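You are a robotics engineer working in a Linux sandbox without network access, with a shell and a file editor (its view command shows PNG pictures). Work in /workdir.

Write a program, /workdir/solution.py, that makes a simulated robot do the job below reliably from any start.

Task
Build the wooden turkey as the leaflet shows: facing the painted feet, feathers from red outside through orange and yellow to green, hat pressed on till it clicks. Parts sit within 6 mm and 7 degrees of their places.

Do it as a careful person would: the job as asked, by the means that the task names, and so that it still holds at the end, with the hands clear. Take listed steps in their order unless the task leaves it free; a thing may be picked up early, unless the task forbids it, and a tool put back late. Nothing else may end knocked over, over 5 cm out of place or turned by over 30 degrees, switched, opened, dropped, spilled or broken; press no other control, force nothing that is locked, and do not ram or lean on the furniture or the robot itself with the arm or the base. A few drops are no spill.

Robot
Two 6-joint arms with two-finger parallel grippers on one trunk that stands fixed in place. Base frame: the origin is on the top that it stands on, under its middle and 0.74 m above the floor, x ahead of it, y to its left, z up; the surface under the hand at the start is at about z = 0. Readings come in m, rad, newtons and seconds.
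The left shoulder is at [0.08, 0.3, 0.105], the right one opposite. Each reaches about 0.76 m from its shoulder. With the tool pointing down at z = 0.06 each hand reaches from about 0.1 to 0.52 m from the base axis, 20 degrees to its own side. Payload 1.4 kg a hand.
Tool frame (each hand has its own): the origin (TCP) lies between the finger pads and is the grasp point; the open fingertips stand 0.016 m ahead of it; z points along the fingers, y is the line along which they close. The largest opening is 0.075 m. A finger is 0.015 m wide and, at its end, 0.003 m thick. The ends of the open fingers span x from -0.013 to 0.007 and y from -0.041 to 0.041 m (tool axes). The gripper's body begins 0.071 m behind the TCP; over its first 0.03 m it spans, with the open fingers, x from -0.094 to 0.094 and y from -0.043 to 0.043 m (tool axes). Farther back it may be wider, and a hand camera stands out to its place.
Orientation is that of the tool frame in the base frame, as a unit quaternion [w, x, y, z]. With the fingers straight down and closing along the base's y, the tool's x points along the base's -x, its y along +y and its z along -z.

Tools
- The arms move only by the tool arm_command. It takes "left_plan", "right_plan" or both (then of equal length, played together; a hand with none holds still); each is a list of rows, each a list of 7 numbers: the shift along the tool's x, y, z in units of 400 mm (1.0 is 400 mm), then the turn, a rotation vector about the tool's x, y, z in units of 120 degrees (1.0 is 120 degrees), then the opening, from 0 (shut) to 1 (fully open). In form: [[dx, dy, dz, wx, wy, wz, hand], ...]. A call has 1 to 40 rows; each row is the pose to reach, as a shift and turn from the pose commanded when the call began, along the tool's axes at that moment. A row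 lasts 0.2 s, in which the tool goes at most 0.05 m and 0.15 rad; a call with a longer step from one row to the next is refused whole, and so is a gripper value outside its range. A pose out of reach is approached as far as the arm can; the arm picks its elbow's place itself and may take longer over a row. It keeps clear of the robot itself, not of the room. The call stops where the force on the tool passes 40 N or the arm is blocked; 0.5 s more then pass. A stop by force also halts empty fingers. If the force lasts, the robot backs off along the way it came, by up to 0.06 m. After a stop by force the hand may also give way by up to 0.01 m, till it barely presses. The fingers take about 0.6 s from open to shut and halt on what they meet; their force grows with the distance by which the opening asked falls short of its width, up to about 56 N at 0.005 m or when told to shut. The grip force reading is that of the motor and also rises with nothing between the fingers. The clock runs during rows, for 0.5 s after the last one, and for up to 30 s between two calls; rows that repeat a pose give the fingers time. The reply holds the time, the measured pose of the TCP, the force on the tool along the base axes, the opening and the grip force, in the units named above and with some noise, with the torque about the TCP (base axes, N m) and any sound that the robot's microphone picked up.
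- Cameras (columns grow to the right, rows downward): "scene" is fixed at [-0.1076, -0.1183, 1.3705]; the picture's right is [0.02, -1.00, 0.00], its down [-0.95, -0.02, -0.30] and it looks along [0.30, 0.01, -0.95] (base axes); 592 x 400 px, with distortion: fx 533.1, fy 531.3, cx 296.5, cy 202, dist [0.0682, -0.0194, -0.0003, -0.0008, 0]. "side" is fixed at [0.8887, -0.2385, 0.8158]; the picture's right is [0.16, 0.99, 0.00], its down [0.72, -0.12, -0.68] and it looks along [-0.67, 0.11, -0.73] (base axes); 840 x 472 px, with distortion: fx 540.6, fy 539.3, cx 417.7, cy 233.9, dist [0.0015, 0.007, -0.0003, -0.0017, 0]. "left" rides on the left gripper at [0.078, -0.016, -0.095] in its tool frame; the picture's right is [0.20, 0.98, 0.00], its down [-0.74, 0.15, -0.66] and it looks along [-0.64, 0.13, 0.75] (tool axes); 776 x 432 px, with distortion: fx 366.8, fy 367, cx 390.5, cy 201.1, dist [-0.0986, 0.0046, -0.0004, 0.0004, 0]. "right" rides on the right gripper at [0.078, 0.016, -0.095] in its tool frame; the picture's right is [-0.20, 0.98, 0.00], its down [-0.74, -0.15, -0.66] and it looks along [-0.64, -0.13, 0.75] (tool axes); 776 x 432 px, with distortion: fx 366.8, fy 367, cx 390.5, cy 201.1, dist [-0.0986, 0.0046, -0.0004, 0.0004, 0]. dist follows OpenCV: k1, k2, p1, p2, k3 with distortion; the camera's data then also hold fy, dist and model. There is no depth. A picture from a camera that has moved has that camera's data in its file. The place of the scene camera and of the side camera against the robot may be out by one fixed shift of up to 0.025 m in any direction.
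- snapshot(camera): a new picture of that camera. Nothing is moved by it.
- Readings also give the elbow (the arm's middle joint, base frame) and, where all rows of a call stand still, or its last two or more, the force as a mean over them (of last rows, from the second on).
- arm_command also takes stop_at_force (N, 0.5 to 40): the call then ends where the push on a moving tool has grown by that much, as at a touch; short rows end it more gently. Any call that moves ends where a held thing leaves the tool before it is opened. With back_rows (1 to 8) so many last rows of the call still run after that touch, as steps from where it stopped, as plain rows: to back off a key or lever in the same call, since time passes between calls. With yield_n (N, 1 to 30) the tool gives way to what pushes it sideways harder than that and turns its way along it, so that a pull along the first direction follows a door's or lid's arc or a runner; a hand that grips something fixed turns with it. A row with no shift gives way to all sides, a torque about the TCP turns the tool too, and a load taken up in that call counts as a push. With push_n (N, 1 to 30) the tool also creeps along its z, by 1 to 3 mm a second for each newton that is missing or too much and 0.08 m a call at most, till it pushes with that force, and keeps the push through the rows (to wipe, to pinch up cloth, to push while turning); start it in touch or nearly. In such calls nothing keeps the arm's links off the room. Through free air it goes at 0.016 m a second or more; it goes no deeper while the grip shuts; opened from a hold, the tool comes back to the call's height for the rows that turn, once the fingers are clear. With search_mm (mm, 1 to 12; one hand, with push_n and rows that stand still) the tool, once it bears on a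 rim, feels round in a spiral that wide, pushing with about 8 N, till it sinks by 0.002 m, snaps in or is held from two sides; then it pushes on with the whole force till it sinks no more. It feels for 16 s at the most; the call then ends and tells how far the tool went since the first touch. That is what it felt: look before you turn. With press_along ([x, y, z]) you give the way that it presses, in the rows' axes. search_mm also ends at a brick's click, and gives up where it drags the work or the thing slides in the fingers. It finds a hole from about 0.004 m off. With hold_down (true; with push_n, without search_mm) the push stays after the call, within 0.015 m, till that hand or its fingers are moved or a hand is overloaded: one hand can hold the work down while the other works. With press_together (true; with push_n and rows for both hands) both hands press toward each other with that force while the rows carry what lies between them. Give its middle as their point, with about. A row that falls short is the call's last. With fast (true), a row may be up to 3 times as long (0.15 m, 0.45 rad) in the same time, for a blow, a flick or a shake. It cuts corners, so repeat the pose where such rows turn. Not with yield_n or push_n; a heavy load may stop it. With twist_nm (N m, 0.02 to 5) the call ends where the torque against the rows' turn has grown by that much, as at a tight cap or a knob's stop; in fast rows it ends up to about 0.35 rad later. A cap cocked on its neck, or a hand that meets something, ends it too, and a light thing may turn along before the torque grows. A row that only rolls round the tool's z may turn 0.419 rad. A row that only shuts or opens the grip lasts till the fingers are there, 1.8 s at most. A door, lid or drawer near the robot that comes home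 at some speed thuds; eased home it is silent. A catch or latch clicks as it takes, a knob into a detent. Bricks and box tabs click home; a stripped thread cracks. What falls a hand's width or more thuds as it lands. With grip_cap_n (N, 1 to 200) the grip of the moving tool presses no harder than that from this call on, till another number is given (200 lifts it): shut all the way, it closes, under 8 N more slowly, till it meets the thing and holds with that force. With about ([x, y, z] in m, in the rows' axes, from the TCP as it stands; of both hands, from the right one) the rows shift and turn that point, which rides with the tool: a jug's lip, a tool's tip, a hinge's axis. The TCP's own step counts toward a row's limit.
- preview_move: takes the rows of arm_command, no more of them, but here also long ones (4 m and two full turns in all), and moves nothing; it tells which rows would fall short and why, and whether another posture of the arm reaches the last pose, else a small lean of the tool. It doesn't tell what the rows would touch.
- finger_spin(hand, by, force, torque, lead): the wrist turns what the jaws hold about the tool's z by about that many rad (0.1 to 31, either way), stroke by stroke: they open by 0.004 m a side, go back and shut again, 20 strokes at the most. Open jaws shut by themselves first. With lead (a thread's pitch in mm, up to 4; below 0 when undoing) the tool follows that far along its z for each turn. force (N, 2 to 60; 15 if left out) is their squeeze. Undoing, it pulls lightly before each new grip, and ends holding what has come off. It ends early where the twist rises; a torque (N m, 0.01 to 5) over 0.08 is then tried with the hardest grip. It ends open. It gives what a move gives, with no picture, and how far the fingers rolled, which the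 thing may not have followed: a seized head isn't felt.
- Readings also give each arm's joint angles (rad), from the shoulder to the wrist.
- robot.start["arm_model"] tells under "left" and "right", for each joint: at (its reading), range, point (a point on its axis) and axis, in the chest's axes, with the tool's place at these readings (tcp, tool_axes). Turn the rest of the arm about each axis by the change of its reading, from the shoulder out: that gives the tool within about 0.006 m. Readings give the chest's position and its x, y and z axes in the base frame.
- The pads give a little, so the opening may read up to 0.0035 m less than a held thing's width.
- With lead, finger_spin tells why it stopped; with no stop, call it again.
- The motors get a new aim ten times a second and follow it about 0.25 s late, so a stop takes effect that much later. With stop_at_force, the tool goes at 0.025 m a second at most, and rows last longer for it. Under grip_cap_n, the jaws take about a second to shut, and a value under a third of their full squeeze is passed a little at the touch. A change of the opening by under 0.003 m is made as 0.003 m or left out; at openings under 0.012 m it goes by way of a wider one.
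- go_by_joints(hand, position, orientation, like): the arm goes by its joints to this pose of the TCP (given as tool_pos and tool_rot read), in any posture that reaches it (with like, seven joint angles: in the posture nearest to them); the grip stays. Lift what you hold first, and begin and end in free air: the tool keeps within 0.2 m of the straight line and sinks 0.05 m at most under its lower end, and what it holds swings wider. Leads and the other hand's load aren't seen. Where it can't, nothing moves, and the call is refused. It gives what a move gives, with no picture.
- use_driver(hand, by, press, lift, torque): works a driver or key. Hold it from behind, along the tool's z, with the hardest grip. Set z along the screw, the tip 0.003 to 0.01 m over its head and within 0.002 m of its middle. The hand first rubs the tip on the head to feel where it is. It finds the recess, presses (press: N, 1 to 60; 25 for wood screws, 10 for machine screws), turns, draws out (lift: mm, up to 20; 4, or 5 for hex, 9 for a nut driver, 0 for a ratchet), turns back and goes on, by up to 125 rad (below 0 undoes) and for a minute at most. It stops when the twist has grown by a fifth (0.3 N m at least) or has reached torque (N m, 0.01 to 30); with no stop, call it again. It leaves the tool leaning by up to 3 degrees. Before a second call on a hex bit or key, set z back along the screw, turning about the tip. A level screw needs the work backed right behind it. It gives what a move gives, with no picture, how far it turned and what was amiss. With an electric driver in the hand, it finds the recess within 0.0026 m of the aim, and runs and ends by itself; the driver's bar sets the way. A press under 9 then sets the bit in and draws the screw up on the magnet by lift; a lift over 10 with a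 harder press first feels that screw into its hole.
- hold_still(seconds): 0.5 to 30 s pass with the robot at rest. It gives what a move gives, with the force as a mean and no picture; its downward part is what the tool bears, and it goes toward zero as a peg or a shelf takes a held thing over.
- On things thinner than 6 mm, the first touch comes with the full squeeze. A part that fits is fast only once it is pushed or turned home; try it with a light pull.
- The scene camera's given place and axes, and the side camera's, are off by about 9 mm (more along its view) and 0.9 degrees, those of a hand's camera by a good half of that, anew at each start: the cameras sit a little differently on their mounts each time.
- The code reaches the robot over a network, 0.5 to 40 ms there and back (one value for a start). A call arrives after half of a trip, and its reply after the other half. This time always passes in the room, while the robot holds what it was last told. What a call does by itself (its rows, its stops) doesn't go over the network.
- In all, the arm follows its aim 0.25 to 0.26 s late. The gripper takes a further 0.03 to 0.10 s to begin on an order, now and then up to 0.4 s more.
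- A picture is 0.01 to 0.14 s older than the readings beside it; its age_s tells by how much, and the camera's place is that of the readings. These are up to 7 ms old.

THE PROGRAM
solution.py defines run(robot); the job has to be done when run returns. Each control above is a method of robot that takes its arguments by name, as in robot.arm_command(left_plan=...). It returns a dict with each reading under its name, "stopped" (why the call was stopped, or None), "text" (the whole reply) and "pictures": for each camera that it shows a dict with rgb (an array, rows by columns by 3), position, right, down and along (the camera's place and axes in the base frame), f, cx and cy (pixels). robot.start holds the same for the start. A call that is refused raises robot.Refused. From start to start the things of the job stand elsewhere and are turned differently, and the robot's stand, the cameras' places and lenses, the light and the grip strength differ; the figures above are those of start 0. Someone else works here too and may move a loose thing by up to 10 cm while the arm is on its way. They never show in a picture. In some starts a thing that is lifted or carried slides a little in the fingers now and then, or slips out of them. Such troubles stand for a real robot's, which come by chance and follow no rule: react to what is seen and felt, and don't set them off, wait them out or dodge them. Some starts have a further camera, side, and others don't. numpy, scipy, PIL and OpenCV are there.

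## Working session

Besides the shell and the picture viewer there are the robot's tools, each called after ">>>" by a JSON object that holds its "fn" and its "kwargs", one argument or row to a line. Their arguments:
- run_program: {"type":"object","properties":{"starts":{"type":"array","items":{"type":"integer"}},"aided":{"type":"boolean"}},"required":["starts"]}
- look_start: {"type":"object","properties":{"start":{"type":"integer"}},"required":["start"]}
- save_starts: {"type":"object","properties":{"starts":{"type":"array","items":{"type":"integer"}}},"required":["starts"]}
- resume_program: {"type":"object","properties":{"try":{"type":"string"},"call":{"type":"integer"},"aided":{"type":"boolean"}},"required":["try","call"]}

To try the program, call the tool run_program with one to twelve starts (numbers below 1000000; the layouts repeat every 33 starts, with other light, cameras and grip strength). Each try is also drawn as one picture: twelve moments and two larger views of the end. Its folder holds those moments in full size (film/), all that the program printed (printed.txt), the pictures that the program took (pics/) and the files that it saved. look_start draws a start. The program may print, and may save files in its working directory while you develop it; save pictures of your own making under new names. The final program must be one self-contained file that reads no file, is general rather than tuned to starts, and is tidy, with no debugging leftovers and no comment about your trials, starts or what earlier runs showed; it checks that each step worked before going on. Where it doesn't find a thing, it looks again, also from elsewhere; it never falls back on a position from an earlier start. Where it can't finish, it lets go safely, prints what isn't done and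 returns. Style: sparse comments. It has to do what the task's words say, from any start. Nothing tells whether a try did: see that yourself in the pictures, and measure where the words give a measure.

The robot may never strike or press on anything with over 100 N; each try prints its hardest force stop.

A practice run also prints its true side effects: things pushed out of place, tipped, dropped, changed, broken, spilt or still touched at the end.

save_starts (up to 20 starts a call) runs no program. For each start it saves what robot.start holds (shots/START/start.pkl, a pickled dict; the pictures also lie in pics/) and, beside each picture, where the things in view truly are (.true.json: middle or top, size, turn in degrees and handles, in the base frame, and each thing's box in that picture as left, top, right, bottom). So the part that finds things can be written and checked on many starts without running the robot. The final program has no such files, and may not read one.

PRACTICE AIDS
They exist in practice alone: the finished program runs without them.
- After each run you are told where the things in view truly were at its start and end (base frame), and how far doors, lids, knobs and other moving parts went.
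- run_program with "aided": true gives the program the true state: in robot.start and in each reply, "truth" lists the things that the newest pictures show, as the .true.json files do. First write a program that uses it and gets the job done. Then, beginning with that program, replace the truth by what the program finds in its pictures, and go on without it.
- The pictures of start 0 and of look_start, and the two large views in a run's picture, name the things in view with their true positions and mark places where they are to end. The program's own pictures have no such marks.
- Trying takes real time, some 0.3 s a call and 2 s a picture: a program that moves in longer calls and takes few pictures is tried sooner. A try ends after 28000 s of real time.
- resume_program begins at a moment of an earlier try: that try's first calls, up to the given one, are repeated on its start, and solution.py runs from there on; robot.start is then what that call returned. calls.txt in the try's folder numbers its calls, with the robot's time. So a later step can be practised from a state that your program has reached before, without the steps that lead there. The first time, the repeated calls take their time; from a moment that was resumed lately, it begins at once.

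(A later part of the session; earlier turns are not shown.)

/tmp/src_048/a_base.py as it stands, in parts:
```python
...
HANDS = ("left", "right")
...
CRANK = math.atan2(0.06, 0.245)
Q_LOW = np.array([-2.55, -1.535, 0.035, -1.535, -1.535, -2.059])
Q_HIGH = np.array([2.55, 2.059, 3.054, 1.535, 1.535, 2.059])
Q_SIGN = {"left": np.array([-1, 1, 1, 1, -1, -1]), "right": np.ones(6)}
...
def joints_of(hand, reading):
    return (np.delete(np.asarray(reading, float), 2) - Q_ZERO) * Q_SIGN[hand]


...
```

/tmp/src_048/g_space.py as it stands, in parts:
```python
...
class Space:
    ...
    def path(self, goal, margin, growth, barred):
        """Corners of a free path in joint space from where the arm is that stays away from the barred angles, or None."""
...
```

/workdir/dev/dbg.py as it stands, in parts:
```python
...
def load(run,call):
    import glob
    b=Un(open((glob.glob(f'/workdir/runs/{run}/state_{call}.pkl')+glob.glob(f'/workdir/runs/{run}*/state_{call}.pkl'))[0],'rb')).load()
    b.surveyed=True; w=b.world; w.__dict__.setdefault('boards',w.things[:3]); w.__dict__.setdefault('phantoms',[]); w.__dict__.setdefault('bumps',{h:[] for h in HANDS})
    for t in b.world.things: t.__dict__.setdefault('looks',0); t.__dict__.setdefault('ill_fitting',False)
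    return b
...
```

```bash
cd /workdir; cat > /tmp/lim.py <<'E'
import pickle,glob,numpy as np,sys
sys.path.insert(0,'src')
from a_base import *
np.set_printoptions(precision=3,suppress=True,linewidth=200)
Q=[]
for f in sorted(glob.glob('runs/04[678]*/rec.pkl')):
    rec=pickle.load(open(f,'rb'))['rec']
    for n,name,kw,out in rec:
        if name=='arm_command' and isinstance(out,dict):
            for h in HANDS:
                if h+'_plan' in kw: Q.append(joints_of(h,out[h+'_joint angles']))
Q=np.array(Q); print(len(Q))
for j in range(6):
    s=np.sort(Q[:,j]); print(j,Q_LOW[j],Q_HIGH[j],s[[0,3,10,30,100]],s[[-100,-30,-10,-3,-1]])
E
python3 /tmp/lim.py; sed -n 120,175p src/e_world.py; cat src/h_plan.py
```

```text
8871
0 -2.55 2.55 [-2.267 -2.11  -1.988 -1.74  -1.497] [1.408 1.621 1.698 2.072 2.272]
1 -1.535 2.059 [-1.461 -1.349 -1.173 -1.04  -0.918] [0.806 0.902 0.956 1.018 1.021]
2 0.035 3.054 [0.803 0.824 0.843 0.894 0.974] [2.693 2.871 2.908 3.007 3.032]
3 -1.535 1.535 [-1.428 -1.375 -1.307 -1.23  -1.072] [1.44  1.503 1.522 1.525 1.534]
4 -1.535 1.535 [-1.391 -1.328 -1.293 -1.249 -1.185] [1.18  1.274 1.335 1.376 1.417]
5 -2.059 2.059 [-1.97  -1.946 -1.93  -1.895 -1.812] [1.871 1.96  1.99  1.991 1.991]

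    def slack_after(self, moved, torques):
        return np.where(np.abs(torques) > 0.05, np.sign(torques) * BACKLASH, np.clip(self.slack - moved, -BACKLASH, BACKLASH))

    def bend(self, torques):
        return self.errors[:6] + self.errors[6:12] * torques + self.errors[12:]

    def angles(self):
        """The joints' true angles."""
        return self.q + self.bend(self.torques) + self.slack

    def frames(self, angles=None):
        if angles is not None:
            return self.base() @ link_frames(self.hand, angles)
        if self.cached is None:
            self.cached = self.frames(self.angles())
        return self.cached

    def pose(self):
        return self.frames()[6]

    def slope(self):
        J, twists = self.foot.slope(), joint_twists(self.frames())
        J[:, self.slot] = np.hstack([twists, twists * self.torques, twists])
        return J

    def correct(self, change):
        self.errors += change
        self.cached = None

    def loosen(self):
        drift = np.arange(self.slot.stop - 6, self.slot.stop)
        self.belief.P[drift, drift] += (1.5 * DRIFT) ** 2

    def solve(self, T):
        """True joint angles for tool poses, and their room to the ends of both the joints and their readings."""
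        q, room = inverse(self.hand, inv(self.base()) @ T)
        reading = q - self.errors[:6]
        return q, np.minimum(room, np.minimum(reading - Q_LOW, Q_HIGH - reading).min(-1))

    def shapes(self, angles=None):
        return arm_shapes(self.hand, self.frames(angles), self.width)


class Thing(Node):
    def __init__(self, belief, name):
        super().__init__(belief, None, np.eye(4), spread(0, 0))
        self.call(name)
        self.found, self.misses, self.socket = False, 0, None
        self.forget_looks()

    def call(self, name):
        self.name, self.kind, self.shape = name, KINDS[name], KINDS[name].shape

    def stand_in(self, holder, socket):
        self.socket = socket
from g_space import *

# ---------------------------------------------------------------- choosing grasps

STANDOFF = 0.055
HOVER = 0.014
POKE_HEIGHT = 0.05
HANDOVER_COST = 1.6
HANDOVER_GAPE = 0.02
HAT_FORCES = range(6, 37, 3)
SQUARE = [(np.eye(4), 0)]
ASKEW = SQUARE + [(pose(-0.003 * Z, rot(axis * rad(a * way))), a / 10) for axis, a in ((X, 7), (X, 14), (Z, 18)) for way in (1, -1)]


def squeeze_cost(room, clear):
    """Cost of little room to the joints' ends and little clearance; infinite where there is too little."""
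    cost = (np.maximum(0.3 - room, 0) / 0.2) ** 2 + (np.maximum(0.008 - clear, 0) / 0.005) ** 2
    return np.where((room > 0.03) & (clear > 0.0012), cost, np.inf)


class Hold:
    """One way for a hand to hold a part at a site: the tool stands at site @ turn @ grasp, and comes and goes by back."""

    def __init__(self, hand, grasp, turn, cost, opening=OPENING, back=None):
        self.hand, self.grasp, self.turn, self.cost, self.opening, self.back = hand, grasp, turn, cost, opening, back

    def tool(self, site):
        return site @ self.turn @ self.grasp.pose

    def key(self):
        return self.hand, self.grasp


class Site:
    """A pose where a part stands or is to stand, and the straight way out of it."""

    def __init__(self, thing, T, socket=None, seating=False):
        self.thing, self.pose, self.seating = thing, T, seating
        self.axis = Z if socket is None else socket[:3, 2]
        self.rise = 0.012 if socket is None else max(thing.kind.tenon, thing.kind.depth) + HOVER
        self.force = 24 if seating and thing.name == "hat" else 0


def site_of(thing):
    return Site(thing, thing.pose(), thing.parent and thing.parent.pose() @ thing.socket)


def holds(world, site, hand, grasps, grace=0.0, skews=SQUARE):
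    """The ways in which the hand can reach a site with these grasps, take or leave the part and go, cheapest first."""
    thing, arm = site.thing, world.arms[hand]
    space = Space(world, hand, alone=True, ignore=[thing])
    options = [Hold(hand, g, t @ g.pose @ skew_ @ inv(g.pose), g.cost + cost) for g in grasps for t in thing.kind.turns for skew_, cost in skews]
    tools = np.array([h.tool(site.pose) for h in options])
    stages = [arm.solve(shifted(tools, site.axis * site.rise * s)) for s in (0, 0.5, 1)]
    room = np.min([r for _, r in stages], 0) + 20 * grace
    if site.force:
        pressed = stages[0][0] + joint_loads(arm.frames(stages[0][0]), site.pose[:3, 3], -site.force * site.axis) / STIFFNESS
        room = np.minimum(room, np.minimum(pressed - Q_LOW, Q_HIGH - pressed).min(1) + 0.1)
    slant = (1 + tools[:, :3, 2] @ site.axis) * (0.9 if site.seating else 0.3)
    out = []
    for width in {g.width for g in grasps}:
        k = np.flatnonzero((room > 0.03) & [h.grasp.width == width for h in options])
        clear = np.full(len(k), 0.012)
        for Q, _ in stages:
            if len(k):
                clear = np.minimum(clear, space.of_arm(Q[k], width, 0.012) + grace)
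                k, clear = k[clear > 0.0012], clear[clear > 0.0012]
        best = np.full(len(k), np.inf)
        for gape in (0.03, 0.016, 0.008) + ((0.004,) if site.seating else ()):
            opening = min(width + gape, OPENING)
            for way, length in ((0, STANDOFF), (1, STANDOFF), (0, 0.6 * STANDOFF), (6, STANDOFF), (1, 0.6 * STANDOFF)):
                j = np.flatnonzero(best > squeeze_cost(room[k], clear) + 1.0)
                if not len(j):
                    continue
                T = tools[k[j]]
                back = unit(-T[:, :3, 2] + way * 1.5 * site.axis) * length
                solved = [arm.solve(shifted(T, back * s)) for s in (0, 0.3, 0.6, 1)]
                free = space.of_arm(np.concatenate([q for q, _ in solved]), opening, 0.012, [(thing.shape, site.pose, -0.002)])
                free = free.reshape(4, -1).min(0) + grace
                costs = squeeze_cost(np.minimum(room[k[j]], solved[-1][1] + 0.06 + 20 * grace), np.minimum(clear[j], free))
                costs += 0.1 * min(way, 2) + 10 * (STANDOFF - length) + 8 * (0.03 - gape)
                for i, cost, b in zip(j, costs, back):
                    if cost < best[i]:
                        best[i], options[k[i]].opening, options[k[i]].back = cost, opening, b
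        k, best = k[np.isfinite(best)], best[np.isfinite(best)]
        if len(k):
            leaving = arm.solve(shifted(tools[k], np.array([options[i].back for i in k])))[0]
            crowd = space.from_rests(np.concatenate([stages[0][0][k], stages[2][0][k], leaving]), 0.06).reshape(-1, 3, len(k)).min(1).max(0)
            for i, cost in zip(k[crowd > 0.01], (best + ((0.06 - crowd) / 0.018) ** 2)[crowd > 0.01]):
                options[i].cost += cost + slant[i] + world.ill_fame(hand, tools[i])
                out.append(options[i])
    return sorted(out, key=lambda h: h.cost)


class Meeting:
    """A pose of the part at which one hand passes it to the other."""

    def __init__(self, site, giver, taker):
        self.site, self.giver, self.taker = site, giver, taker


def coming(hand, T, width):
    """The open gripper's shapes on its way to the poses T."""
    backed = np.concatenate([T @ pose(-Z * d) for d in (0, 0.02, 0.04)])
    return slackened(hand_shapes(hand, backed, min(width + HANDOVER_GAPE, OPENING)))


def apart(hold, others):
    """Clearance between a gripper and others of one width on the same part, whichever of the two comes or goes."""
    hand, width = others[0].hand, others[0].grasp.width
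    T = inv(np.array([h.tool(np.eye(4)) for h in others])) @ hold.tool(np.eye(4))
    shut = {h: slackened(hand_shapes(h, np.eye(4), w)) for h, w in ((hand, width), (hold.hand, hold.grasp.width))}
    out = clearance(slackened(hand_shapes(hand, inv(T), width)), shut[hold.hand], 0.012)
    for mover, poses, held_width in ((hand, inv(T), width), (hold.hand, T, hold.grasp.width)):
        k = np.flatnonzero(out > 0.003)
        if len(k):
            moving = clearance(coming(mover, poses[k], held_width), shut[other_hand(mover)], 0.012)
            out[k] = np.minimum(out[k], moving.reshape(3, -1).min(0))
    return out


def meeting(world, thing, giver, taker):
    """A pose of the part that both hands reach well, low so that it cannot fall far, or None."""
    count, rng = 4000, world.rng
    sites = np.tile(np.eye(4), (count, 1, 1))
    sites[:, :3, :3] = Rotation.random(count, rng).as_matrix()
    sites[:, :3, 3] = rng.uniform([0.22, -0.14, 0.13], [0.46, 0.14, 0.42], (count, 3))
    k, room, angles = np.arange(count), np.full(count, 0.45), {}
    for hold in (giver, taker):
        for back in (0, STANDOFF):
            q, r = world.arms[hold.hand].solve(hold.tool(sites[k]) @ pose(-Z * back))
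            angles[hold.hand, back] = np.zeros((count, 6))
            angles[hold.hand, back][k], room[k] = q, np.minimum(room[k], r)
            k = k[room[k] > 0.1]
    merit = room - 1.2 * sites[:, 2, 3]
    k = np.union1d(k[np.argsort(-merit[k])[:16]], k[np.argsort(-room[k])[:8]])
    if not len(k):
        return None
    clear = np.full(len(k), 0.025)
    for hold, other in ((giver, taker), (taker, giver)):
        space = Space(world, hold.hand, alone=True, ignore=[thing])
        standing = slackened(space.other.shapes(angles[other.hand, 0][k]))
        for back in (0, STANDOFF):
            Q = angles[hold.hand, back][k]
            clear = np.minimum(clear, space.of_arm(Q, hold.grasp.width + HANDOVER_GAPE, 0.025))
            clear = np.minimum(clear, clearance(slackened(space.arm.shapes(Q))[8:], standing, 0.025))
        clear = np.minimum(clear, clearance([(thing.shape, sites[k], 0)], space.obstacles() + standing[8:], 0.025))
    best = np.argmax(25 * clear + merit[k] - 9 * (clear < 0.01))
    return Meeting(sites[k[best]], giver, taker) if clear[best] >= 0.01 else None


def partners(thing, hold, grasps):
    """Holds of the other hand to or from which the part can be passed, turned against this one, each at that cost."""
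    hold, turns = Hold(hold.hand, hold.grasp, np.eye(4), 0), thing.kind.turns[::max(1, len(thing.kind.turns) // 4)]
    options = [Hold(other_hand(hold.hand), g, t, g.cost + HANDOVER_COST) for g in grasps for t in turns
               if (t @ g.pose)[:3, 2] @ hold.grasp.pose[:3, 2] < 0.5]
    for width in {h.grasp.width for h in options}:
        group = [h for h in options if h.grasp.width == width]
        for partner, clear in zip(group, apart(hold, group)):
            partner.cost += float(squeeze_cost(1, clear - 0.002))
    return [h for h in options if np.isfinite(h.cost)]


class Route:
    """How a part gets from a first hold, through any meetings of the hands, to the hold that sets it in."""

    def __init__(self, cost, thing, first, meetings, last):
        self.cost, self.thing, self.first, self.meetings, self.last = cost, thing, first, meetings, last


def route(world, starts, ends):
    """The cheapest route found from any of the starts (pairs of part and hold) to any of the ends, or None."""
    firsts = {}
    for thing, hold in sorted(starts, key=lambda s: s[1].cost):
        firsts.setdefault(hold.key(), (thing, hold))
    if not firsts:
        return None
    sample, heap, settled, order = starts[0][0], [], set(), itertools.count()
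    grasps = {hand: list(dict.fromkeys(sample.kind.grasps + [g for h, g in firsts if h == hand])) for hand in HANDS}
    ranked, seconds = [hold for _, hold in firsts.values()], {}
    for hold in ranked[:4] + ranked[4::len(ranked) // 8 + 1]:
        for partner in partners(sample, hold, grasps[other_hand(hold.hand)]):
            seconds.setdefault(partner.key(), hold.cost + partner.cost - partner.grasp.cost)
    hands = {hand for hand, _ in firsts}

    def push(cost, hold, taker, meetings, last):
        """Queue a hold with the cost from it to the end, by that and a guess at the cost of getting to it."""
        first, entry = firsts.get(hold.key()), (cost, hold, taker, meetings, last)
        if first:
            heapq.heappush(heap, (cost + first[1].cost - hold.grasp.cost, next(order), first, entry))
        guess = seconds.get(hold.key(), ranked[0].cost + HANDOVER_COST * (2.6 if hold.hand in hands else 3.3))
        heapq.heappush(heap, (cost + guess, next(order), None, entry))

    for end in ends:
        push(end.cost, end, None, [], end)
    effort = 0
    while heap and effort < 300:
        total, _, first, (cost, hold, taker, meetings, last) = heapq.heappop(heap)
        if hold.key() in settled and not first:
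            continue
        effort += 1
        if taker:
            taker = Hold(taker.hand, taker.grasp, inv(hold.turn), 0, min(taker.grasp.width + HANDOVER_GAPE, OPENING))
            meetings = [meeting(world, sample, Hold(hold.hand, hold.grasp, np.eye(4), 0), taker)] + meetings
        if None in meetings:
            continue
        if first:
            return Route(total, *first, meetings, last)
        settled.add(hold.key())
        for giver in partners(sample, hold, grasps[other_hand(hold.hand)]):
            push(cost + giver.cost, giver, hold, meetings, last)
    return None


def pushed(shape, T, point, way):
    """The poses through which a loose part goes when a point of it is pushed along a level way."""
    gyration, poses = 0.75 * shape.radius, [T]
    for share in np.arange(8) / 8:
        middle = apply(poses[-1], shape.middle)
        lever = np.cross(Z, point + share * way - middle) / gyration
        slip = (way - lever * (lever @ way) / (1 + lever @ lever)) / 8
        poses.append(pose(middle + slip, rot(Z * (lever @ slip) / gyration)) @ pose(-middle) @ poses[-1])
    return np.array(poses)


def settled(thing, T):
    """The pose at rest on the table that is nearest to T."""
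    up = max((T[:3, :3] @ (rest @ t)[2, :3] for rest in thing.kind.rests for t in thing.kind.turns), key=lambda v: v[2])
    R = rot(unit(np.cross(up, Z)) * math.acos(min(up[2], 1))) @ T[:3, :3]
    return shifted(lying(thing.shape, R), apply(T, thing.shape.middle) * [1, 1, 0])


def poke(world, thing, hand, point, way):
    """The tool's pose from which the shut fingers can come down beside a point of a part and push it, or None."""
    arm, rng, tools = world.arms[hand], world.rng, []
    for depth in np.repeat([0.008, 0.003, -0.002], 25):
        down = unit(rng.normal(size=3) * [0.25, 0.25, 0] - Z)
        tip = np.append((point - 0.018 * unit(way))[:2], max(point[2] - depth, 0.002) + 0.007 * math.hypot(*down[:2]))
        tools.append(frame(tip - 0.0154 * down, down, rng.normal(size=3)))
    tools, space = np.array(tools), Space(world, hand, alone=True, ignore=[thing])
    for offset in (0 * Z, 0.02 * Z, POKE_HEIGHT * Z, 0.4 * way, 0.7 * way, way + 0.018 * unit(way), way + POKE_HEIGHT * Z):
        Q, room = arm.solve(shifted(tools, offset))
        tools, Q = tools[room > 0.15], Q[room > 0.15]
        if len(tools):
            tools = tools[space.of_arm(Q, 0, 0.01, [] if offset[:2].any() else [(thing.shape, thing.pose(), 0.004)]) > 0.0012]
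        if not len(tools):
            return None
    return tools[np.argmin(tools[:, 2, 3] + 0.1 * tools[:, 2, 2])]


def shove(world, thing):
    """A push that leaves a loose part freer, best where it can be gripped: hand, tool pose, way and the part's pose after it."""
    T, rng, options, pushes = thing.pose(), world.rng, [], []
    points, others = apply(T, thing.shape.probes), Space(world, "left", alone=True, ignore=[thing]).obstacles()[1:]
    for _ in range(300):
        way = rot(Z * rng.uniform(0, 2 * math.pi)) @ X
        lane = points[np.abs((points - rng.choice(points)) @ np.cross(Z, way)) < 0.005]
        front = lane[lane @ way < (lane @ way).min() + 0.004]
        point, way = front[front[:, 2].argmin()], way * rng.uniform(0.025, 0.07)
        poses = pushed(thing.shape, T, point, way)
        poses = np.concatenate([poses, [settled(thing, poses[-1])]])
        clear = clearance([(thing.shape, poses, 0)], others)
        if clear[:-1].min() > min(clear[0], 0.003) - 0.001:
            end = poses[-1 if clear[-1] > 0 else -2]
            reach = min(np.linalg.norm((apply(end, thing.shape.middle) - foot - 0.27 * X)[:2]) for foot in FOOT.values())
            options.append((0.3 * reach - max(clear[-1], 0) + 0.03 * rng.random(), point, way, end))
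    for _, point, way, end in sorted(options, key=lambda o: o[0]):
        for hand in sorted(HANDS, key=lambda h: np.linalg.norm(point - FOOT[h])):
            tool = poke(world, thing, hand, point, way)
            if tool is not None:
                grips = [h for taker in HANDS for h in holds(world, Site(thing, end), taker, thing.kind.grasps)]
                pushes.append((sum(math.exp(-h.cost / 2) for h in grips), hand, tool, way, end))
                break
        if len(pushes) == 25:
            break
    return max(pushes, key=lambda p: p[0])[1:] if pushes else None


class Step:
    """One step of the leaflet: a kind of part goes into a socket of another."""

    def __init__(self, world, name, owner, mouth):
        self.world, self.name, self.kind, self.owner = world, name, KINDS[name], owner
        self.socket, self.failures = self.kind.home(mouth), 0

    def pose(self):
        return self.owner.pose() @ self.socket

    def nearest_turn(self, thing):
        """The symmetric turn by which a part's axes differ from those of its place."""
        return min(self.kind.turns, key=lambda t: gap(self.pose() @ t, thing.pose())[1])

    def part(self):
        """The part that stands in this socket the right way round, if any."""
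        for thing in self.world.named(self.name):
            if thing.known() and thing.parent is self.owner:
                distance, angle = gap(self.pose() @ self.nearest_turn(thing), thing.pose())
                if gap(thing.socket, self.socket)[0] < 0.004 and distance < 0.025 and angle < 1:
                    return thing
        return None

    def ends(self, thing, hand, grasps, grace=0.0):
        return holds(self.world, Site(thing, self.pose(), self.pose(), True), hand, grasps, grace)

    def route_from_rest(self, parts):
        """The best route for one of these parts from where it is; fingers may come askew to a loose one if need be."""
        ends = [h for hand in HANDS for h in self.ends(parts[0], hand, self.kind.grasps)]
        best = None
        for grace, skews in ((0, SQUARE), (0, ASKEW), (0.002, ASKEW)):
            if best is None or best.first.cost > 2.5 and not grace:
                starts = [(t, h) for t in parts for hand in HANDS
                          for h in holds(self.world, site_of(t), hand, self.kind.grasps, grace, SQUARE if t.parent else skews)]
                best = route(self.world, starts, ends) or best
        return best

    def route_from_hand(self, arm):
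        thing = arm.held
        actual = Grasp(inv(thing.local), arm.grasp.width, arm.grasp.cost)
        start = [(thing, Hold(arm.hand, actual, np.eye(4), actual.cost))]
        direct = self.ends(thing, arm.hand, [actual]) or self.ends(thing, arm.hand, [actual], 0.002)
        return route(self.world, start, direct + [h for hand in HANDS for h in self.ends(thing, hand, self.kind.grasps)])


def build_steps(world):
    stand, tail, body, head = (world.named(n)[0] for n in ("stand", "tail", "body", "head"))
    steps = [("tail", stand, TAIL_SLOT), ("body", stand, BODY_SLOT)] + [("wing", body, s) for s in WING_SOCKETS]
    steps += [("head", body, NECK_SOCKET), ("hat", head, HAT_SEAT)]
    steps += [(FEATHERS[3 - abs(k)], tail, FAN_SOCKETS[k]) for k in (-3, 3, -2, 2, -1, 1, 0)]
    return [Step(world, *s) for s in steps]
```

```bash
cd /workdir; sed -i 's/-1.535, -1.535, -2.059\])/-1.535, -1.535, -2.0])/; s/1.535, 1.535, 2.059\])/1.535, 1.535, 2.0])/' src/a_base.py; grep -n "^Q_LOW\|^Q_HIGH" src/a_base.py; cat src/k_job.py
```

```text
123:Q_LOW = np.array([-2.55, -1.535, 0.035, -1.535, -1.535, -2.0])
124:Q_HIGH = np.array([2.55, 2.059, 3.054, 1.535, 1.535, 2.0])
from j_seek import *

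# ---------------------------------------------------------------- the job

ASIDES = ((0, 0), (0, 0), (0, 1.2), (0, -1.2))
LEANS = ((0, 0), (0, 0), (1.5, 0), (-1.5, 0), (0, 2.5), (0, -2.5))
GROUNDING = 0.0045
TRIES_PER_STEP = 10


def strayed(A, B, thing, mm, degrees):
    """Is the thing's pose B that far from A?"""
    middles = [apply(T, thing.shape.middle) for T in (A, B)]
    return np.linalg.norm(middles[0] - middles[1]) > mm / 1000 or gap(A, B)[1] > rad(degrees)


class Seating:
    """Steers a held part into its socket by sight."""

    def __init__(self, builder, step, hold):
        self.builder, self.world, self.step, self.hold, self.hand = builder, builder.world, step, hold, hold.hand
        self.arm = builder.arms[hold.hand]
        self.thing, self.eyes = self.arm.held, [hold.hand]
        self.expected = step.pose(), self.thing.local

    def tool(self, height, aside=(0, 0)):
        """The tool's pose that brings the tenon's tip to this height over the socket's mouth."""
        return self.step.pose() @ pose([*aside, height + self.thing.kind.depth]) @ self.hold.turn @ inv(self.thing.local)

    def tip(self):
        """Where the tenon's tip is, from the middle of the socket's mouth."""
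        kind = self.thing.kind
        return apply(inv(self.step.pose()) @ self.thing.pose(), -Z * kind.tenon) + Z * (kind.tenon - kind.depth)

    def tip_doubt(self):
        A = (inv(self.step.pose()) @ self.thing.pose())[:3, :3] @ adjoint(pose(Z * self.thing.kind.tenon))[:3]
        return A @ self.world.belief.doubt(self.step.owner, self.thing) @ A.T

    def watch(self, first=0):
        step, thing, (socket, in_hand) = self.step, self.thing, self.expected
        for eye in self.eyes[first:]:
            self.builder.look(eye)
        self.builder.way_out[self.hand] = None, self.tool(HOVER)
        if thing.misses or step.owner.misses or strayed(socket, step.pose(), thing, 15, 12) or strayed(in_hand, thing.local, thing, 8, 8):
            raise Mishap(f"the {thing.name} or its place has shifted")
        return self.tip()

    def call_helper(self):
        """Let the free hand's camera see the socket across the line of sight of the hand that holds the part."""
        T, helper = self.step.pose(), other_hand(self.hand)
        across = unit(np.cross(T[:3, 2], (T - self.world.cameras[self.hand].pose())[:3, 3]))
        goal = self.builder.viewpoint(helper, apply(T, 0.012 * Z), 0.17, 0.3, lambda sight: 4 * np.abs(sight @ across))
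        if self.builder.visit(helper, goal):
            self.eyes.append(helper)

    def sinks(self, aside):
        """Lower the tenon, feeling round in small circles where it rests on the rim."""
        for height in (-0.004, -0.008):
            for radius in (0, 0.0015, 0.003):
                angles = np.arange(9 if radius else 0) * math.pi / 4
                ring = [self.tool(height, aside + radius * np.array([math.cos(a), math.sin(a)])) for a in angles]
                self.builder.slide(self.hand, *ring, self.tool(height, aside), pace=0.0015 if radius else 0.0025, touching=True)
                if self.tip()[2] < height + 0.003:
                    break
            else:
                return False
        return True

    def enter(self):
        """Bring the tenon over the socket and into it; lift and aim anew where it meets the rim."""
        builder, hand, thing, home = self.builder, self.hand, self.thing, self.tool(-self.thing.kind.depth)
        builder.make_way(hand, self.tool(HOVER), home, shifted(home, self.hold.back))
        builder.travel(hand, builder.angles_for(hand, self.tool(HOVER)))
        builder.look(hand)
        if thing.name == "wing" or self.step.owner.misses or np.trace(self.tip_doubt()[:2, :2]) > 0.001 ** 2:
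            self.call_helper()
        self.watch(first=1)
        asides = [np.array(aside) / 1000 for aside in ASIDES]
        for attempt in range(24):
            aside, allowed = asides[0], 0.001 + 0.00005 * attempt
            builder.slide(hand, self.tool(0.011, aside), self.tool(0.0025, aside), pace=0.003)
            if np.abs(self.tip()[:2] - aside).max() > 1.6 * allowed or np.abs(self.watch()[:2] - aside).max() > allowed:
                continue
            if self.sinks(asides.pop(0)):
                return
            if not asides:
                break
            builder.slide(hand, shifted(self.arm.pose(), 0.011 * self.step.pose()[:3, 2]), pace=0.006)
            for shaken in [thing] + self.step.owner.chain():
                shaken.loosen(shaken.leeway() * (0.5 if shaken.parent else 0.1))
            self.watch()
            if len(self.eyes) == 1:
                self.call_helper()
        raise Mishap(f"the {thing.name} does not go in")

    def push_home(self):
        builder, depth = self.builder, self.thing.kind.depth
        if self.thing.name == "hat":
            return self.press_on()
        for extra in (0.001, 0.004, 0.008):
            builder.slide(self.hand, self.tool(-depth - extra), pace=0.004, touching=True)
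            builder.relax(self.hand)
            offset = self.watch()
            if offset[2] < 0.0025 - depth:
                break
        if offset[2] > 0.005 - depth or np.abs(offset[:2]).max() > 0.004:
            raise Mishap(f"the {self.thing.name} does not go home")

    def press_on(self):
        """Press the hat harder and harder till it clicks. From then on it is fast, whatever else has gone amiss."""
        builder = self.builder
        try:
            builder.slide(self.hand, self.tool(-self.thing.kind.depth - 0.001), pace=0.004, touching=True)
            for force in HAT_FORCES:
                if not builder.clicked:
                    builder.press(self.hand, self.step.pose(), force)
            builder.relax(self.hand)
            self.watch()
            if builder.clicked:
                self.straighten(self.step.owner)
        except Mishap:
            if not builder.clicked:
                raise
        if not builder.clicked:
            raise Mishap("the hat does not click")

    def straighten(self, head):
        """The head has play in its socket and stays leaning where it is left so."""
        upright = head.parent.pose() @ head.socket @ inv(head.pose()) @ self.tool(-self.thing.kind.depth)
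        if np.linalg.norm((upright - self.arm.pose())[:2, 3]) > 0.002:
            self.builder.slide(self.hand, upright, pace=0.002, touching=True)


class Builder(Seeker):
    def __init__(self, robot):
        super().__init__(robot)
        self.steps = build_steps(self.world)
        self.way_out = dict.fromkeys(HANDS)
        self.trying = []

    # ---- taking

    def back_out(self, hand, pace=0.01):
        """Leave a tight place by the way noted on going in."""
        if self.way_out[hand]:
            (opening, goal), self.way_out[hand] = self.way_out[hand], None
            if not self.arms[hand].held and opening:
                self.set_fingers(hand, opening)
            self.slide(hand, goal, pace=pace, roughly=True)

    def reach_for(self, thing, hold):
        """Go to a part and put the open fingers around it, by the cameras of the hands there."""
        hand, arm, planned, name = hold.hand, self.arms[hold.hand], thing.pose(), thing.name
        eyes = [other_hand(hand), hand] if isinstance(thing.parent, Arm) else [hand]
        self.ready_fingers(hand, hold.opening)
        self.travel(hand, self.angles_for(hand, shifted(hold.tool(planned), hold.back)))
        self.way_out[hand] = hold.opening, arm.pose()
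        for share in (1, 0.35, 0, 0, 0):
            if share < 1:
                self.slide(hand, shifted(hold.tool(thing.pose()), hold.back * share), pace=0.01 if share else 0.006)
            seen = self.sees(thing, eyes)
            self.world.sort_feathers()
            if seen is False or thing.name != name or strayed(planned, thing.pose(), thing, 15, 12 if name != "hat" else 90):
                raise Mishap(f"the {name} is not as it was thought to be")
            if gap(arm.pose(), hold.tool(thing.pose()))[0] < 0.0025:
                break

    def close_on(self, thing, hold):
        """Shut the fingers on a part and hang it on that hand."""
        hand, arm = hold.hand, self.arms[hold.hand]
        self.set_fingers(hand, 0)
        if abs(arm.width - hold.grasp.width + 0.0015) > 0.0035:
            thing.misses += 1
            raise Mishap(f"the fingers shut to {arm.width * 1000:.0f} mm on the {thing.name}")
        thing.rebase(arm, hold.turn)
        arm.held, arm.grasp = thing, hold.grasp
        A = adjoint(inv(thing.local))
        skewed = math.degrees(min(gap(hold.turn, t)[1] for t in thing.kind.turns))
        thing.loosen(A @ spread(np.array([0.4, 2.5, 0.4]) + skewed / 5, np.array([2.5, 0.8, 2.5]) + skewed / 3) @ A.T)
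        self.centre_in_hand(arm)

    def centre_in_hand(self, arm):
        """A gripped part lies midway between the pads and square to them."""
        thing, G = arm.held, arm.grasp.pose
        off = unstep(thing.local @ G)
        square = step(off * [1, 0, 1, 0, 1, 0]) @ inv(G)
        lean = 0.3 if abs(G[1, 1]) > 0.9 and thing.name != "hat" else 3.0
        A = adjoint(thing.local)
        H = A.T @ np.diag([0, 1 / 0.0002 ** 2, 0, 1 / rad(lean) ** 2, 0, 1 / rad(lean) ** 2]) @ A
        self.world.belief.update(arm, thing, square, H)

    def pick(self, thing, hold):
        hand, site = hold.hand, site_of(thing)
        self.trying = [(hand, hold.tool(site.pose))]
        self.make_way(hand, *(shifted(hold.tool(site.pose), away) for away in (0, hold.back, site.axis * site.rise)))
        self.reach_for(thing, hold)
        site, holder = site_of(thing), thing.parent
        if hold.grasp.shallow and not holder:
            self.slide(hand, shifted(hold.tool(site.pose), -GROUNDING * Z), pace=0.003, touching=True)
        self.close_on(thing, hold)
        self.way_out[hand] = None, shifted(self.arms[hand].pose(), site.axis * site.rise)
        if holder:
            self.draw_out(hand, site, holder)
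        else:
            self.back_out(hand, 0.007)
        self.check_held(hand)

    def draw_out(self, hand, site, holder):
        """Pull a part from its socket. A part that leans binds there and lifts the holder, which weighs the hand down."""
        arm = self.arms[hand]
        thing, pivot = arm.held, pose(-Z * arm.held.kind.tenon / 2)
        seat = (thing.pose() @ pivot)[:3, 3]
        for lean in LEANS:
            now = thing.pose() @ pivot
            upright = frame(now[:3, 3] + site.axis * (site.axis @ (seat - now[:3, 3])), site.axis, now[:3, 1])
            start = upright @ pose(R=rot(np.radians([*lean, 0]))) @ inv(pivot) @ inv(thing.local)
            out = shifted(start, site.axis * site.rise)
            self.slide(hand, start, out, pace=0.006, touching=True)
            if self.shortfall(hand, out, site.axis) > 0.005:
                self.slide(hand, shifted(out, site.axis * 0.008), pace=0.006, touching=True)
            if self.shortfall(hand, out, site.axis) < 0.005 and self.reply[hand + "_wrist_force"] @ site.axis > -4.5 - 10 * thing.kind.mass:
                self.way_out[hand] = None
                return
            for shaken in holder.chain():
                shaken.loosen(shaken.leeway())
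        self.slide(hand, start, pace=0.006, touching=True)
        arm.held = None
        thing.rebase(holder)
        self.way_out[hand] = arm.grasp.width + 0.01, arm.pose() @ pose(-STANDOFF * Z)
        raise Mishap(f"the {thing.name} sticks in the {holder.name}")

    def shortfall(self, hand, goal, axis):
        return (goal[:3, 3] - self.arms[hand].pose()[:3, 3]) @ axis

    def check_held(self, hand):
        thing = self.arms[hand].held
        if self.sees(thing, [hand]) is False:
            raise Mishap(f"the {thing.name} does not sit in the fingers as it should")

    def nudge(self, thing):
        """Push a loose part that cannot be gripped as it lies."""
        push, planned = shove(self.world, thing), thing.pose()
        if push is None:
            return
        hand, start, way, end = push
        self.ready_fingers(hand, 0)
        self.make_way(hand, start, shifted(start, way))
        self.travel(hand, self.angles_for(hand, shifted(start, POKE_HEIGHT * Z)))
        if self.sees(thing, [hand]) is False or strayed(planned, thing.pose(), thing, 10, 10):
            return
        start = shifted(start, thing.middle() - apply(planned, thing.shape.middle) - 0.002 * Z)
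        self.way_out[hand] = None, shifted(start, way + POKE_HEIGHT * Z)
        thing.mislay(end)
        self.slide(hand, shifted(start, 0.02 * Z), start, pace=0.005, touching=True)
        self.slide(hand, shifted(start, way + 0.016 * unit(way)), pace=0.005, touching=True)
        self.back_out(hand)
        self.look_at(thing.middle(), near=0.22)

    def hand_over(self, thing, meeting):
        giver, taker = self.arms[meeting.giver.hand], meeting.taker
        self.make_way(giver.hand, meeting.site @ inv(thing.local))
        self.travel(giver.hand, self.angles_for(giver.hand, meeting.site @ inv(thing.local)))
        taker.back = -STANDOFF * taker.tool(thing.pose())[:3, 2]
        self.reach_for(thing, taker)
        self.close_on(thing, taker)
        giver.held, self.way_out[taker.hand] = None, None
        self.way_out[giver.hand] = giver.grasp.width + HANDOVER_GAPE, giver.pose() @ pose(-STANDOFF * Z)
        self.back_out(giver.hand)
        self.check_held(taker.hand)

    # ---- setting in

    def seat(self, step, hold):
        seating = Seating(self, step, hold)
        self.trying = [(hold.hand, seating.tool(-step.kind.depth))]
        seating.enter()
        seating.push_home()
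        self.let_go(step, seating.thing, hold)

    def set_right(self, step):
        """Look afresh at a part that seems not to be home; if it is not, grip it again and push it in."""
        thing = step.part()
        for _ in range(2):
            if self.done(step) or not step.part():
                return
            thing.stand_in(step.owner, thing.socket)
            thing.loosen(spread(np.array([0, 0, 4]), 0))
            self.confirm([thing], facing=thing.pose()[:3, 1])
        if self.done(step) or not step.part():
            return
        site = Site(thing, thing.pose(), step.pose(), True)
        hold = min((h for hand in HANDS for h in holds(self.world, site, hand, thing.kind.grasps)), key=lambda h: h.cost, default=None)
        if hold is None:
            raise Mishap(f"the {thing.name} is not home and cannot be gripped")
        self.trying = [(hold.hand, hold.tool(site.pose))]
        self.make_way(hold.hand, hold.tool(site.pose), shifted(hold.tool(site.pose), hold.back))
        self.reach_for(thing, hold)
        self.close_on(thing, hold)
        hold.turn = step.nearest_turn(thing)
        try:
            Seating(self, step, hold).push_home()
        finally:
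            self.let_go(step, thing, hold)

    def let_go(self, step, thing, hold):
        hand, arm = hold.hand, self.arms[hold.hand]
        arm.held = None
        thing.rebase(step.owner, inv(hold.turn))
        thing.stand_in(step.owner, step.socket)
        thing.loosen(spread(np.array([0, 0, 2]), 0))
        self.way_out[hand] = hold.opening, shifted(arm.pose(), hold.back)
        self.set_fingers(hand, hold.opening)
        self.make_way(hand, self.way_out[hand][1])
        self.back_out(hand, 0.007)
        if not self.sees(thing, [hand]):
            self.confirm([thing])

    def set_down(self, arm):
        """Lay what the hand holds on a free spot of the table, as nearly at rest as the hand can."""
        thing, rng, count = arm.held, self.world.rng, 1500
        choice, tilt = rng.integers(0, len(thing.kind.rests), count), rng.uniform(0, 1.5, count) * rng.integers(0, 2, count)
        poses = np.array([shifted(lying(thing.shape, rot(Z * rng.uniform(0, 7)) @ rot(X * a) @ rot(Z * rng.uniform(0, 7)) @ thing.kind.rests[k][:3, :3]),
                                  [*FOOT[arm.hand][:2] + rng.uniform([0.15, -0.25], [0.42, 0.25]), 0.002]) for k, a in zip(choice, tilt)])
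        reached = np.flatnonzero(arm.solve(poses @ inv(thing.local))[1] > 0.25)
        space, actual = Space(self.world, arm.hand, alone=True), Grasp(inv(thing.local), arm.grasp.width, 0)
        for k in reached[np.argsort((tilt + 0.3 * choice)[reached])]:
            if clearance([(thing.shape, poses[k:k + 1], 0)], space.obstacles()[1:], 0.04)[0] < 0.04:
                continue
            for hold in holds(self.world, Site(thing, poses[k]), arm.hand, [actual]):
                if np.allclose(hold.turn, np.eye(4)):
                    self.make_way(arm.hand, hold.tool(poses[k]))
                    self.travel(arm.hand, self.angles_for(arm.hand, shifted(hold.tool(poses[k]), 0.03 * Z)))
                    self.slide(arm.hand, shifted(hold.tool(poses[k]), -0.003 * Z), pace=0.005, touching=True)
                    self.lose(arm)
                    self.way_out[arm.hand] = hold.opening, shifted(arm.pose(), hold.back)
                    self.back_out(arm.hand)
                    self.look_at(poses[k, :3, 3])
                    return
        raise Mishap(f"there is no place to put the {thing.name} down")

    # ---- the steps

    def lose(self, arm):
        thing, arm.held = arm.held, None
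        thing.mislay(thing.pose())

    def holder(self):
        return next((arm for arm in self.arms.values() if arm.held), None)

    def spares(self, step):
        self.world.sort_feathers()
        placed = [s.part() for s in self.steps]
        return [t for t in self.world.named(step.name) if t.known() and t not in placed]

    def fetch(self, step):
        """Find a part for the step and pick it up."""
        if not step.owner.known():
            self.hunt(step.owner.known, step.owner.middle())
        if not self.spares(step):
            lost = [t for t in self.world.named(step.name) if not t.known()]
            self.hunt(lambda: self.spares(step) or step.part(), (lost or [step.owner])[0].middle())
        for _ in range(4):
            self.confirm([t for t in self.spares(step) if not t.parent and t.looks < 2 or t.name == "head" and not t.face_votes], 1)
        if step.part():
            return
        if not step.owner.known() or not self.spares(step):
            step.failures += 3
            raise Mishap(f"the {step.name if step.owner.known() else step.owner.name} is not found")
        plan = step.route_from_rest(self.spares(step))
        if plan is None:
            self.confirm(self.spares(step) + [step.owner])
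            for thing in [t for t in self.spares(step) if not t.parent and step.failures][:1]:
                self.nudge(thing)
            raise Mishap(f"no way is found to set in the {step.name}")
        self.pick(plan.thing, plan.first)

    def carry_out(self, step):
        if self.holder() and (self.holder().held.name != step.name or step.part()):
            self.look_at(step.pose()[:3, 3], near=0.22)
            if self.done(step):
                return
            self.set_down(self.holder())
        if not self.holder() and not step.part():
            self.fetch(step)
        if self.holder() and not step.owner.known():
            self.hunt(step.owner.known, step.owner.middle())
        for _ in range(5):
            arm = self.holder()
            plan = arm and step.owner.known() and step.route_from_hand(arm)
            if not plan:
                break
            if plan.meetings:
                self.hand_over(arm.held, plan.meetings[0])
            else:
                self.seat(step, plan.last)
        if self.holder():
            self.set_down(self.holder())
        self.set_right(step)
        if not self.done(step):
            raise Mishap(f"the {step.name} is not in its place")

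    def recover(self, trouble):
        """Get the hands out of tight places and see how things stand."""
        for arm in self.arms.values():
            if arm.emptied():
                self.lose(arm)
        for arm in sorted(self.arms.values(), key=lambda a: bool(a.held)):
            self.back_out(arm.hand)
        if self.holder() and not isinstance(trouble, (NoWay, Barred)):
            self.measure_in_hand(self.holder())
        if self.doubted():
            for hand in HANDS:
                self.scan(self.look(hand))
        doubted = self.doubted()
        if doubted or not all(t.found for t in self.world.things):
            self.overview()
            self.confirm(doubted)
            self.verify()

    def doubted(self):
        return [t for t in self.world.known() if t.misses and not isinstance(t.parent, Arm)]

    def measure_in_hand(self, arm):
        """Show a part that may have slid in the fingers to the other hand's camera; put it down if it is not found."""
        thing, helper = arm.held, other_hand(arm.hand)
        self.park(arm.hand)
        self.visit(helper, self.viewpoint(helper, thing.middle(), 0.16, 0.3, lambda sight: 4 * np.abs(sight @ arm.pose()[:3, 1])))
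        for size in (1, 4, 10):
            thing.loosen(size * thing.leeway())
            across, along = self.sees(thing, [helper]), self.sees(thing, [arm.hand])
            if across or across is None and along is not False:
                return
        self.set_down(arm)

    def done(self, step):
        thing = step.part()
        return bool(thing) and (self.clicked if step.name == "hat" else thing.standout() < 0.004)

    def open_steps(self):
        return [s for s in self.steps if not self.done(s)]

    def build(self):
        """Work through the leaflet until a last look finds every part in its place."""
        step, upset = self.steps[0], None
        for _ in range(150):
            try:
                if upset:
                    self.recover(upset)
                upset = None
                if not self.open_steps():
                    self.confirm([s.part() for s in self.steps], 5)
                if not self.open_steps() or step.failures > TRIES_PER_STEP:
                    return
                step = self.open_steps()[0]
                self.carry_out(step)
            except Exception as trouble:
                print(f"{step.name}: {trouble}")
                self.world.failed_poses += self.trying * (4 if isinstance(trouble, Barred) else 1)
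                step.failures, upset, self.trying = step.failures + 1, trouble, []
                if step.failures > 2 * TRIES_PER_STEP:
                    return

    def finish(self):
        """Empty the hands, take them clear and tell what is not done."""
        for _ in range(3):
            try:
                for hand in HANDS:
                    self.back_out(hand)
                if self.holder():
                    self.set_down(self.holder())
                for hand in HANDS:
                    self.park(hand)
                for hand in HANDS:
                    self.withdraw(hand)
                break
            except Exception as trouble:
                print(f"clearing the hands: {trouble}")
        undone = [s.name for s in self.open_steps()]
        print("Not done: " + ", ".join(undone) if undone else "The turkey is built.")


def run(robot):
    builder = Builder(robot)
    try:
        builder.survey()
    except Exception as trouble:
        print(f"looking round: {trouble}")
    builder.build()
    builder.finish()
```

```bash
cd /workdir; dev/stub; cat solution.py; cat dev/S; df -h /workdir | tail -1; du -sh runs
```

```text
import os,sys; os.environ['OMP_NUM_THREADS']=os.environ['OPENBLAS_NUM_THREADS']='1'; sys.path.insert(0,'/workdir/dev')
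from dbg import *
cv2.setNumThreads(1)
def run(robot): whole(robot)
#!/bin/bash
# summary of a batch
cd /workdir/runs; p=${1:-$(ls | tail -1 | cut -c1-3)}
for d in $p*; do echo "## $d $(grep '^time' $d/log.txt) ho $(grep -c '> hand_over' $d/log.txt) helper $(grep -c '> helper' $d/log.txt) short $(grep shortfall $d/log.txt | awk '{printf "%.0f ",$4}')"
grep -E "MISHAP|Traceback|Error|NOT DONE|REFUSED|DROPPING|RENAMED|SHIFT|RESYNC|FOUND|heard: t|missing \['" $d/log.txt | cut -c1-${W:-150} | head -${N:-12}; done
/dev/vda        252G   26G   56G  33% /
24G	runs
```

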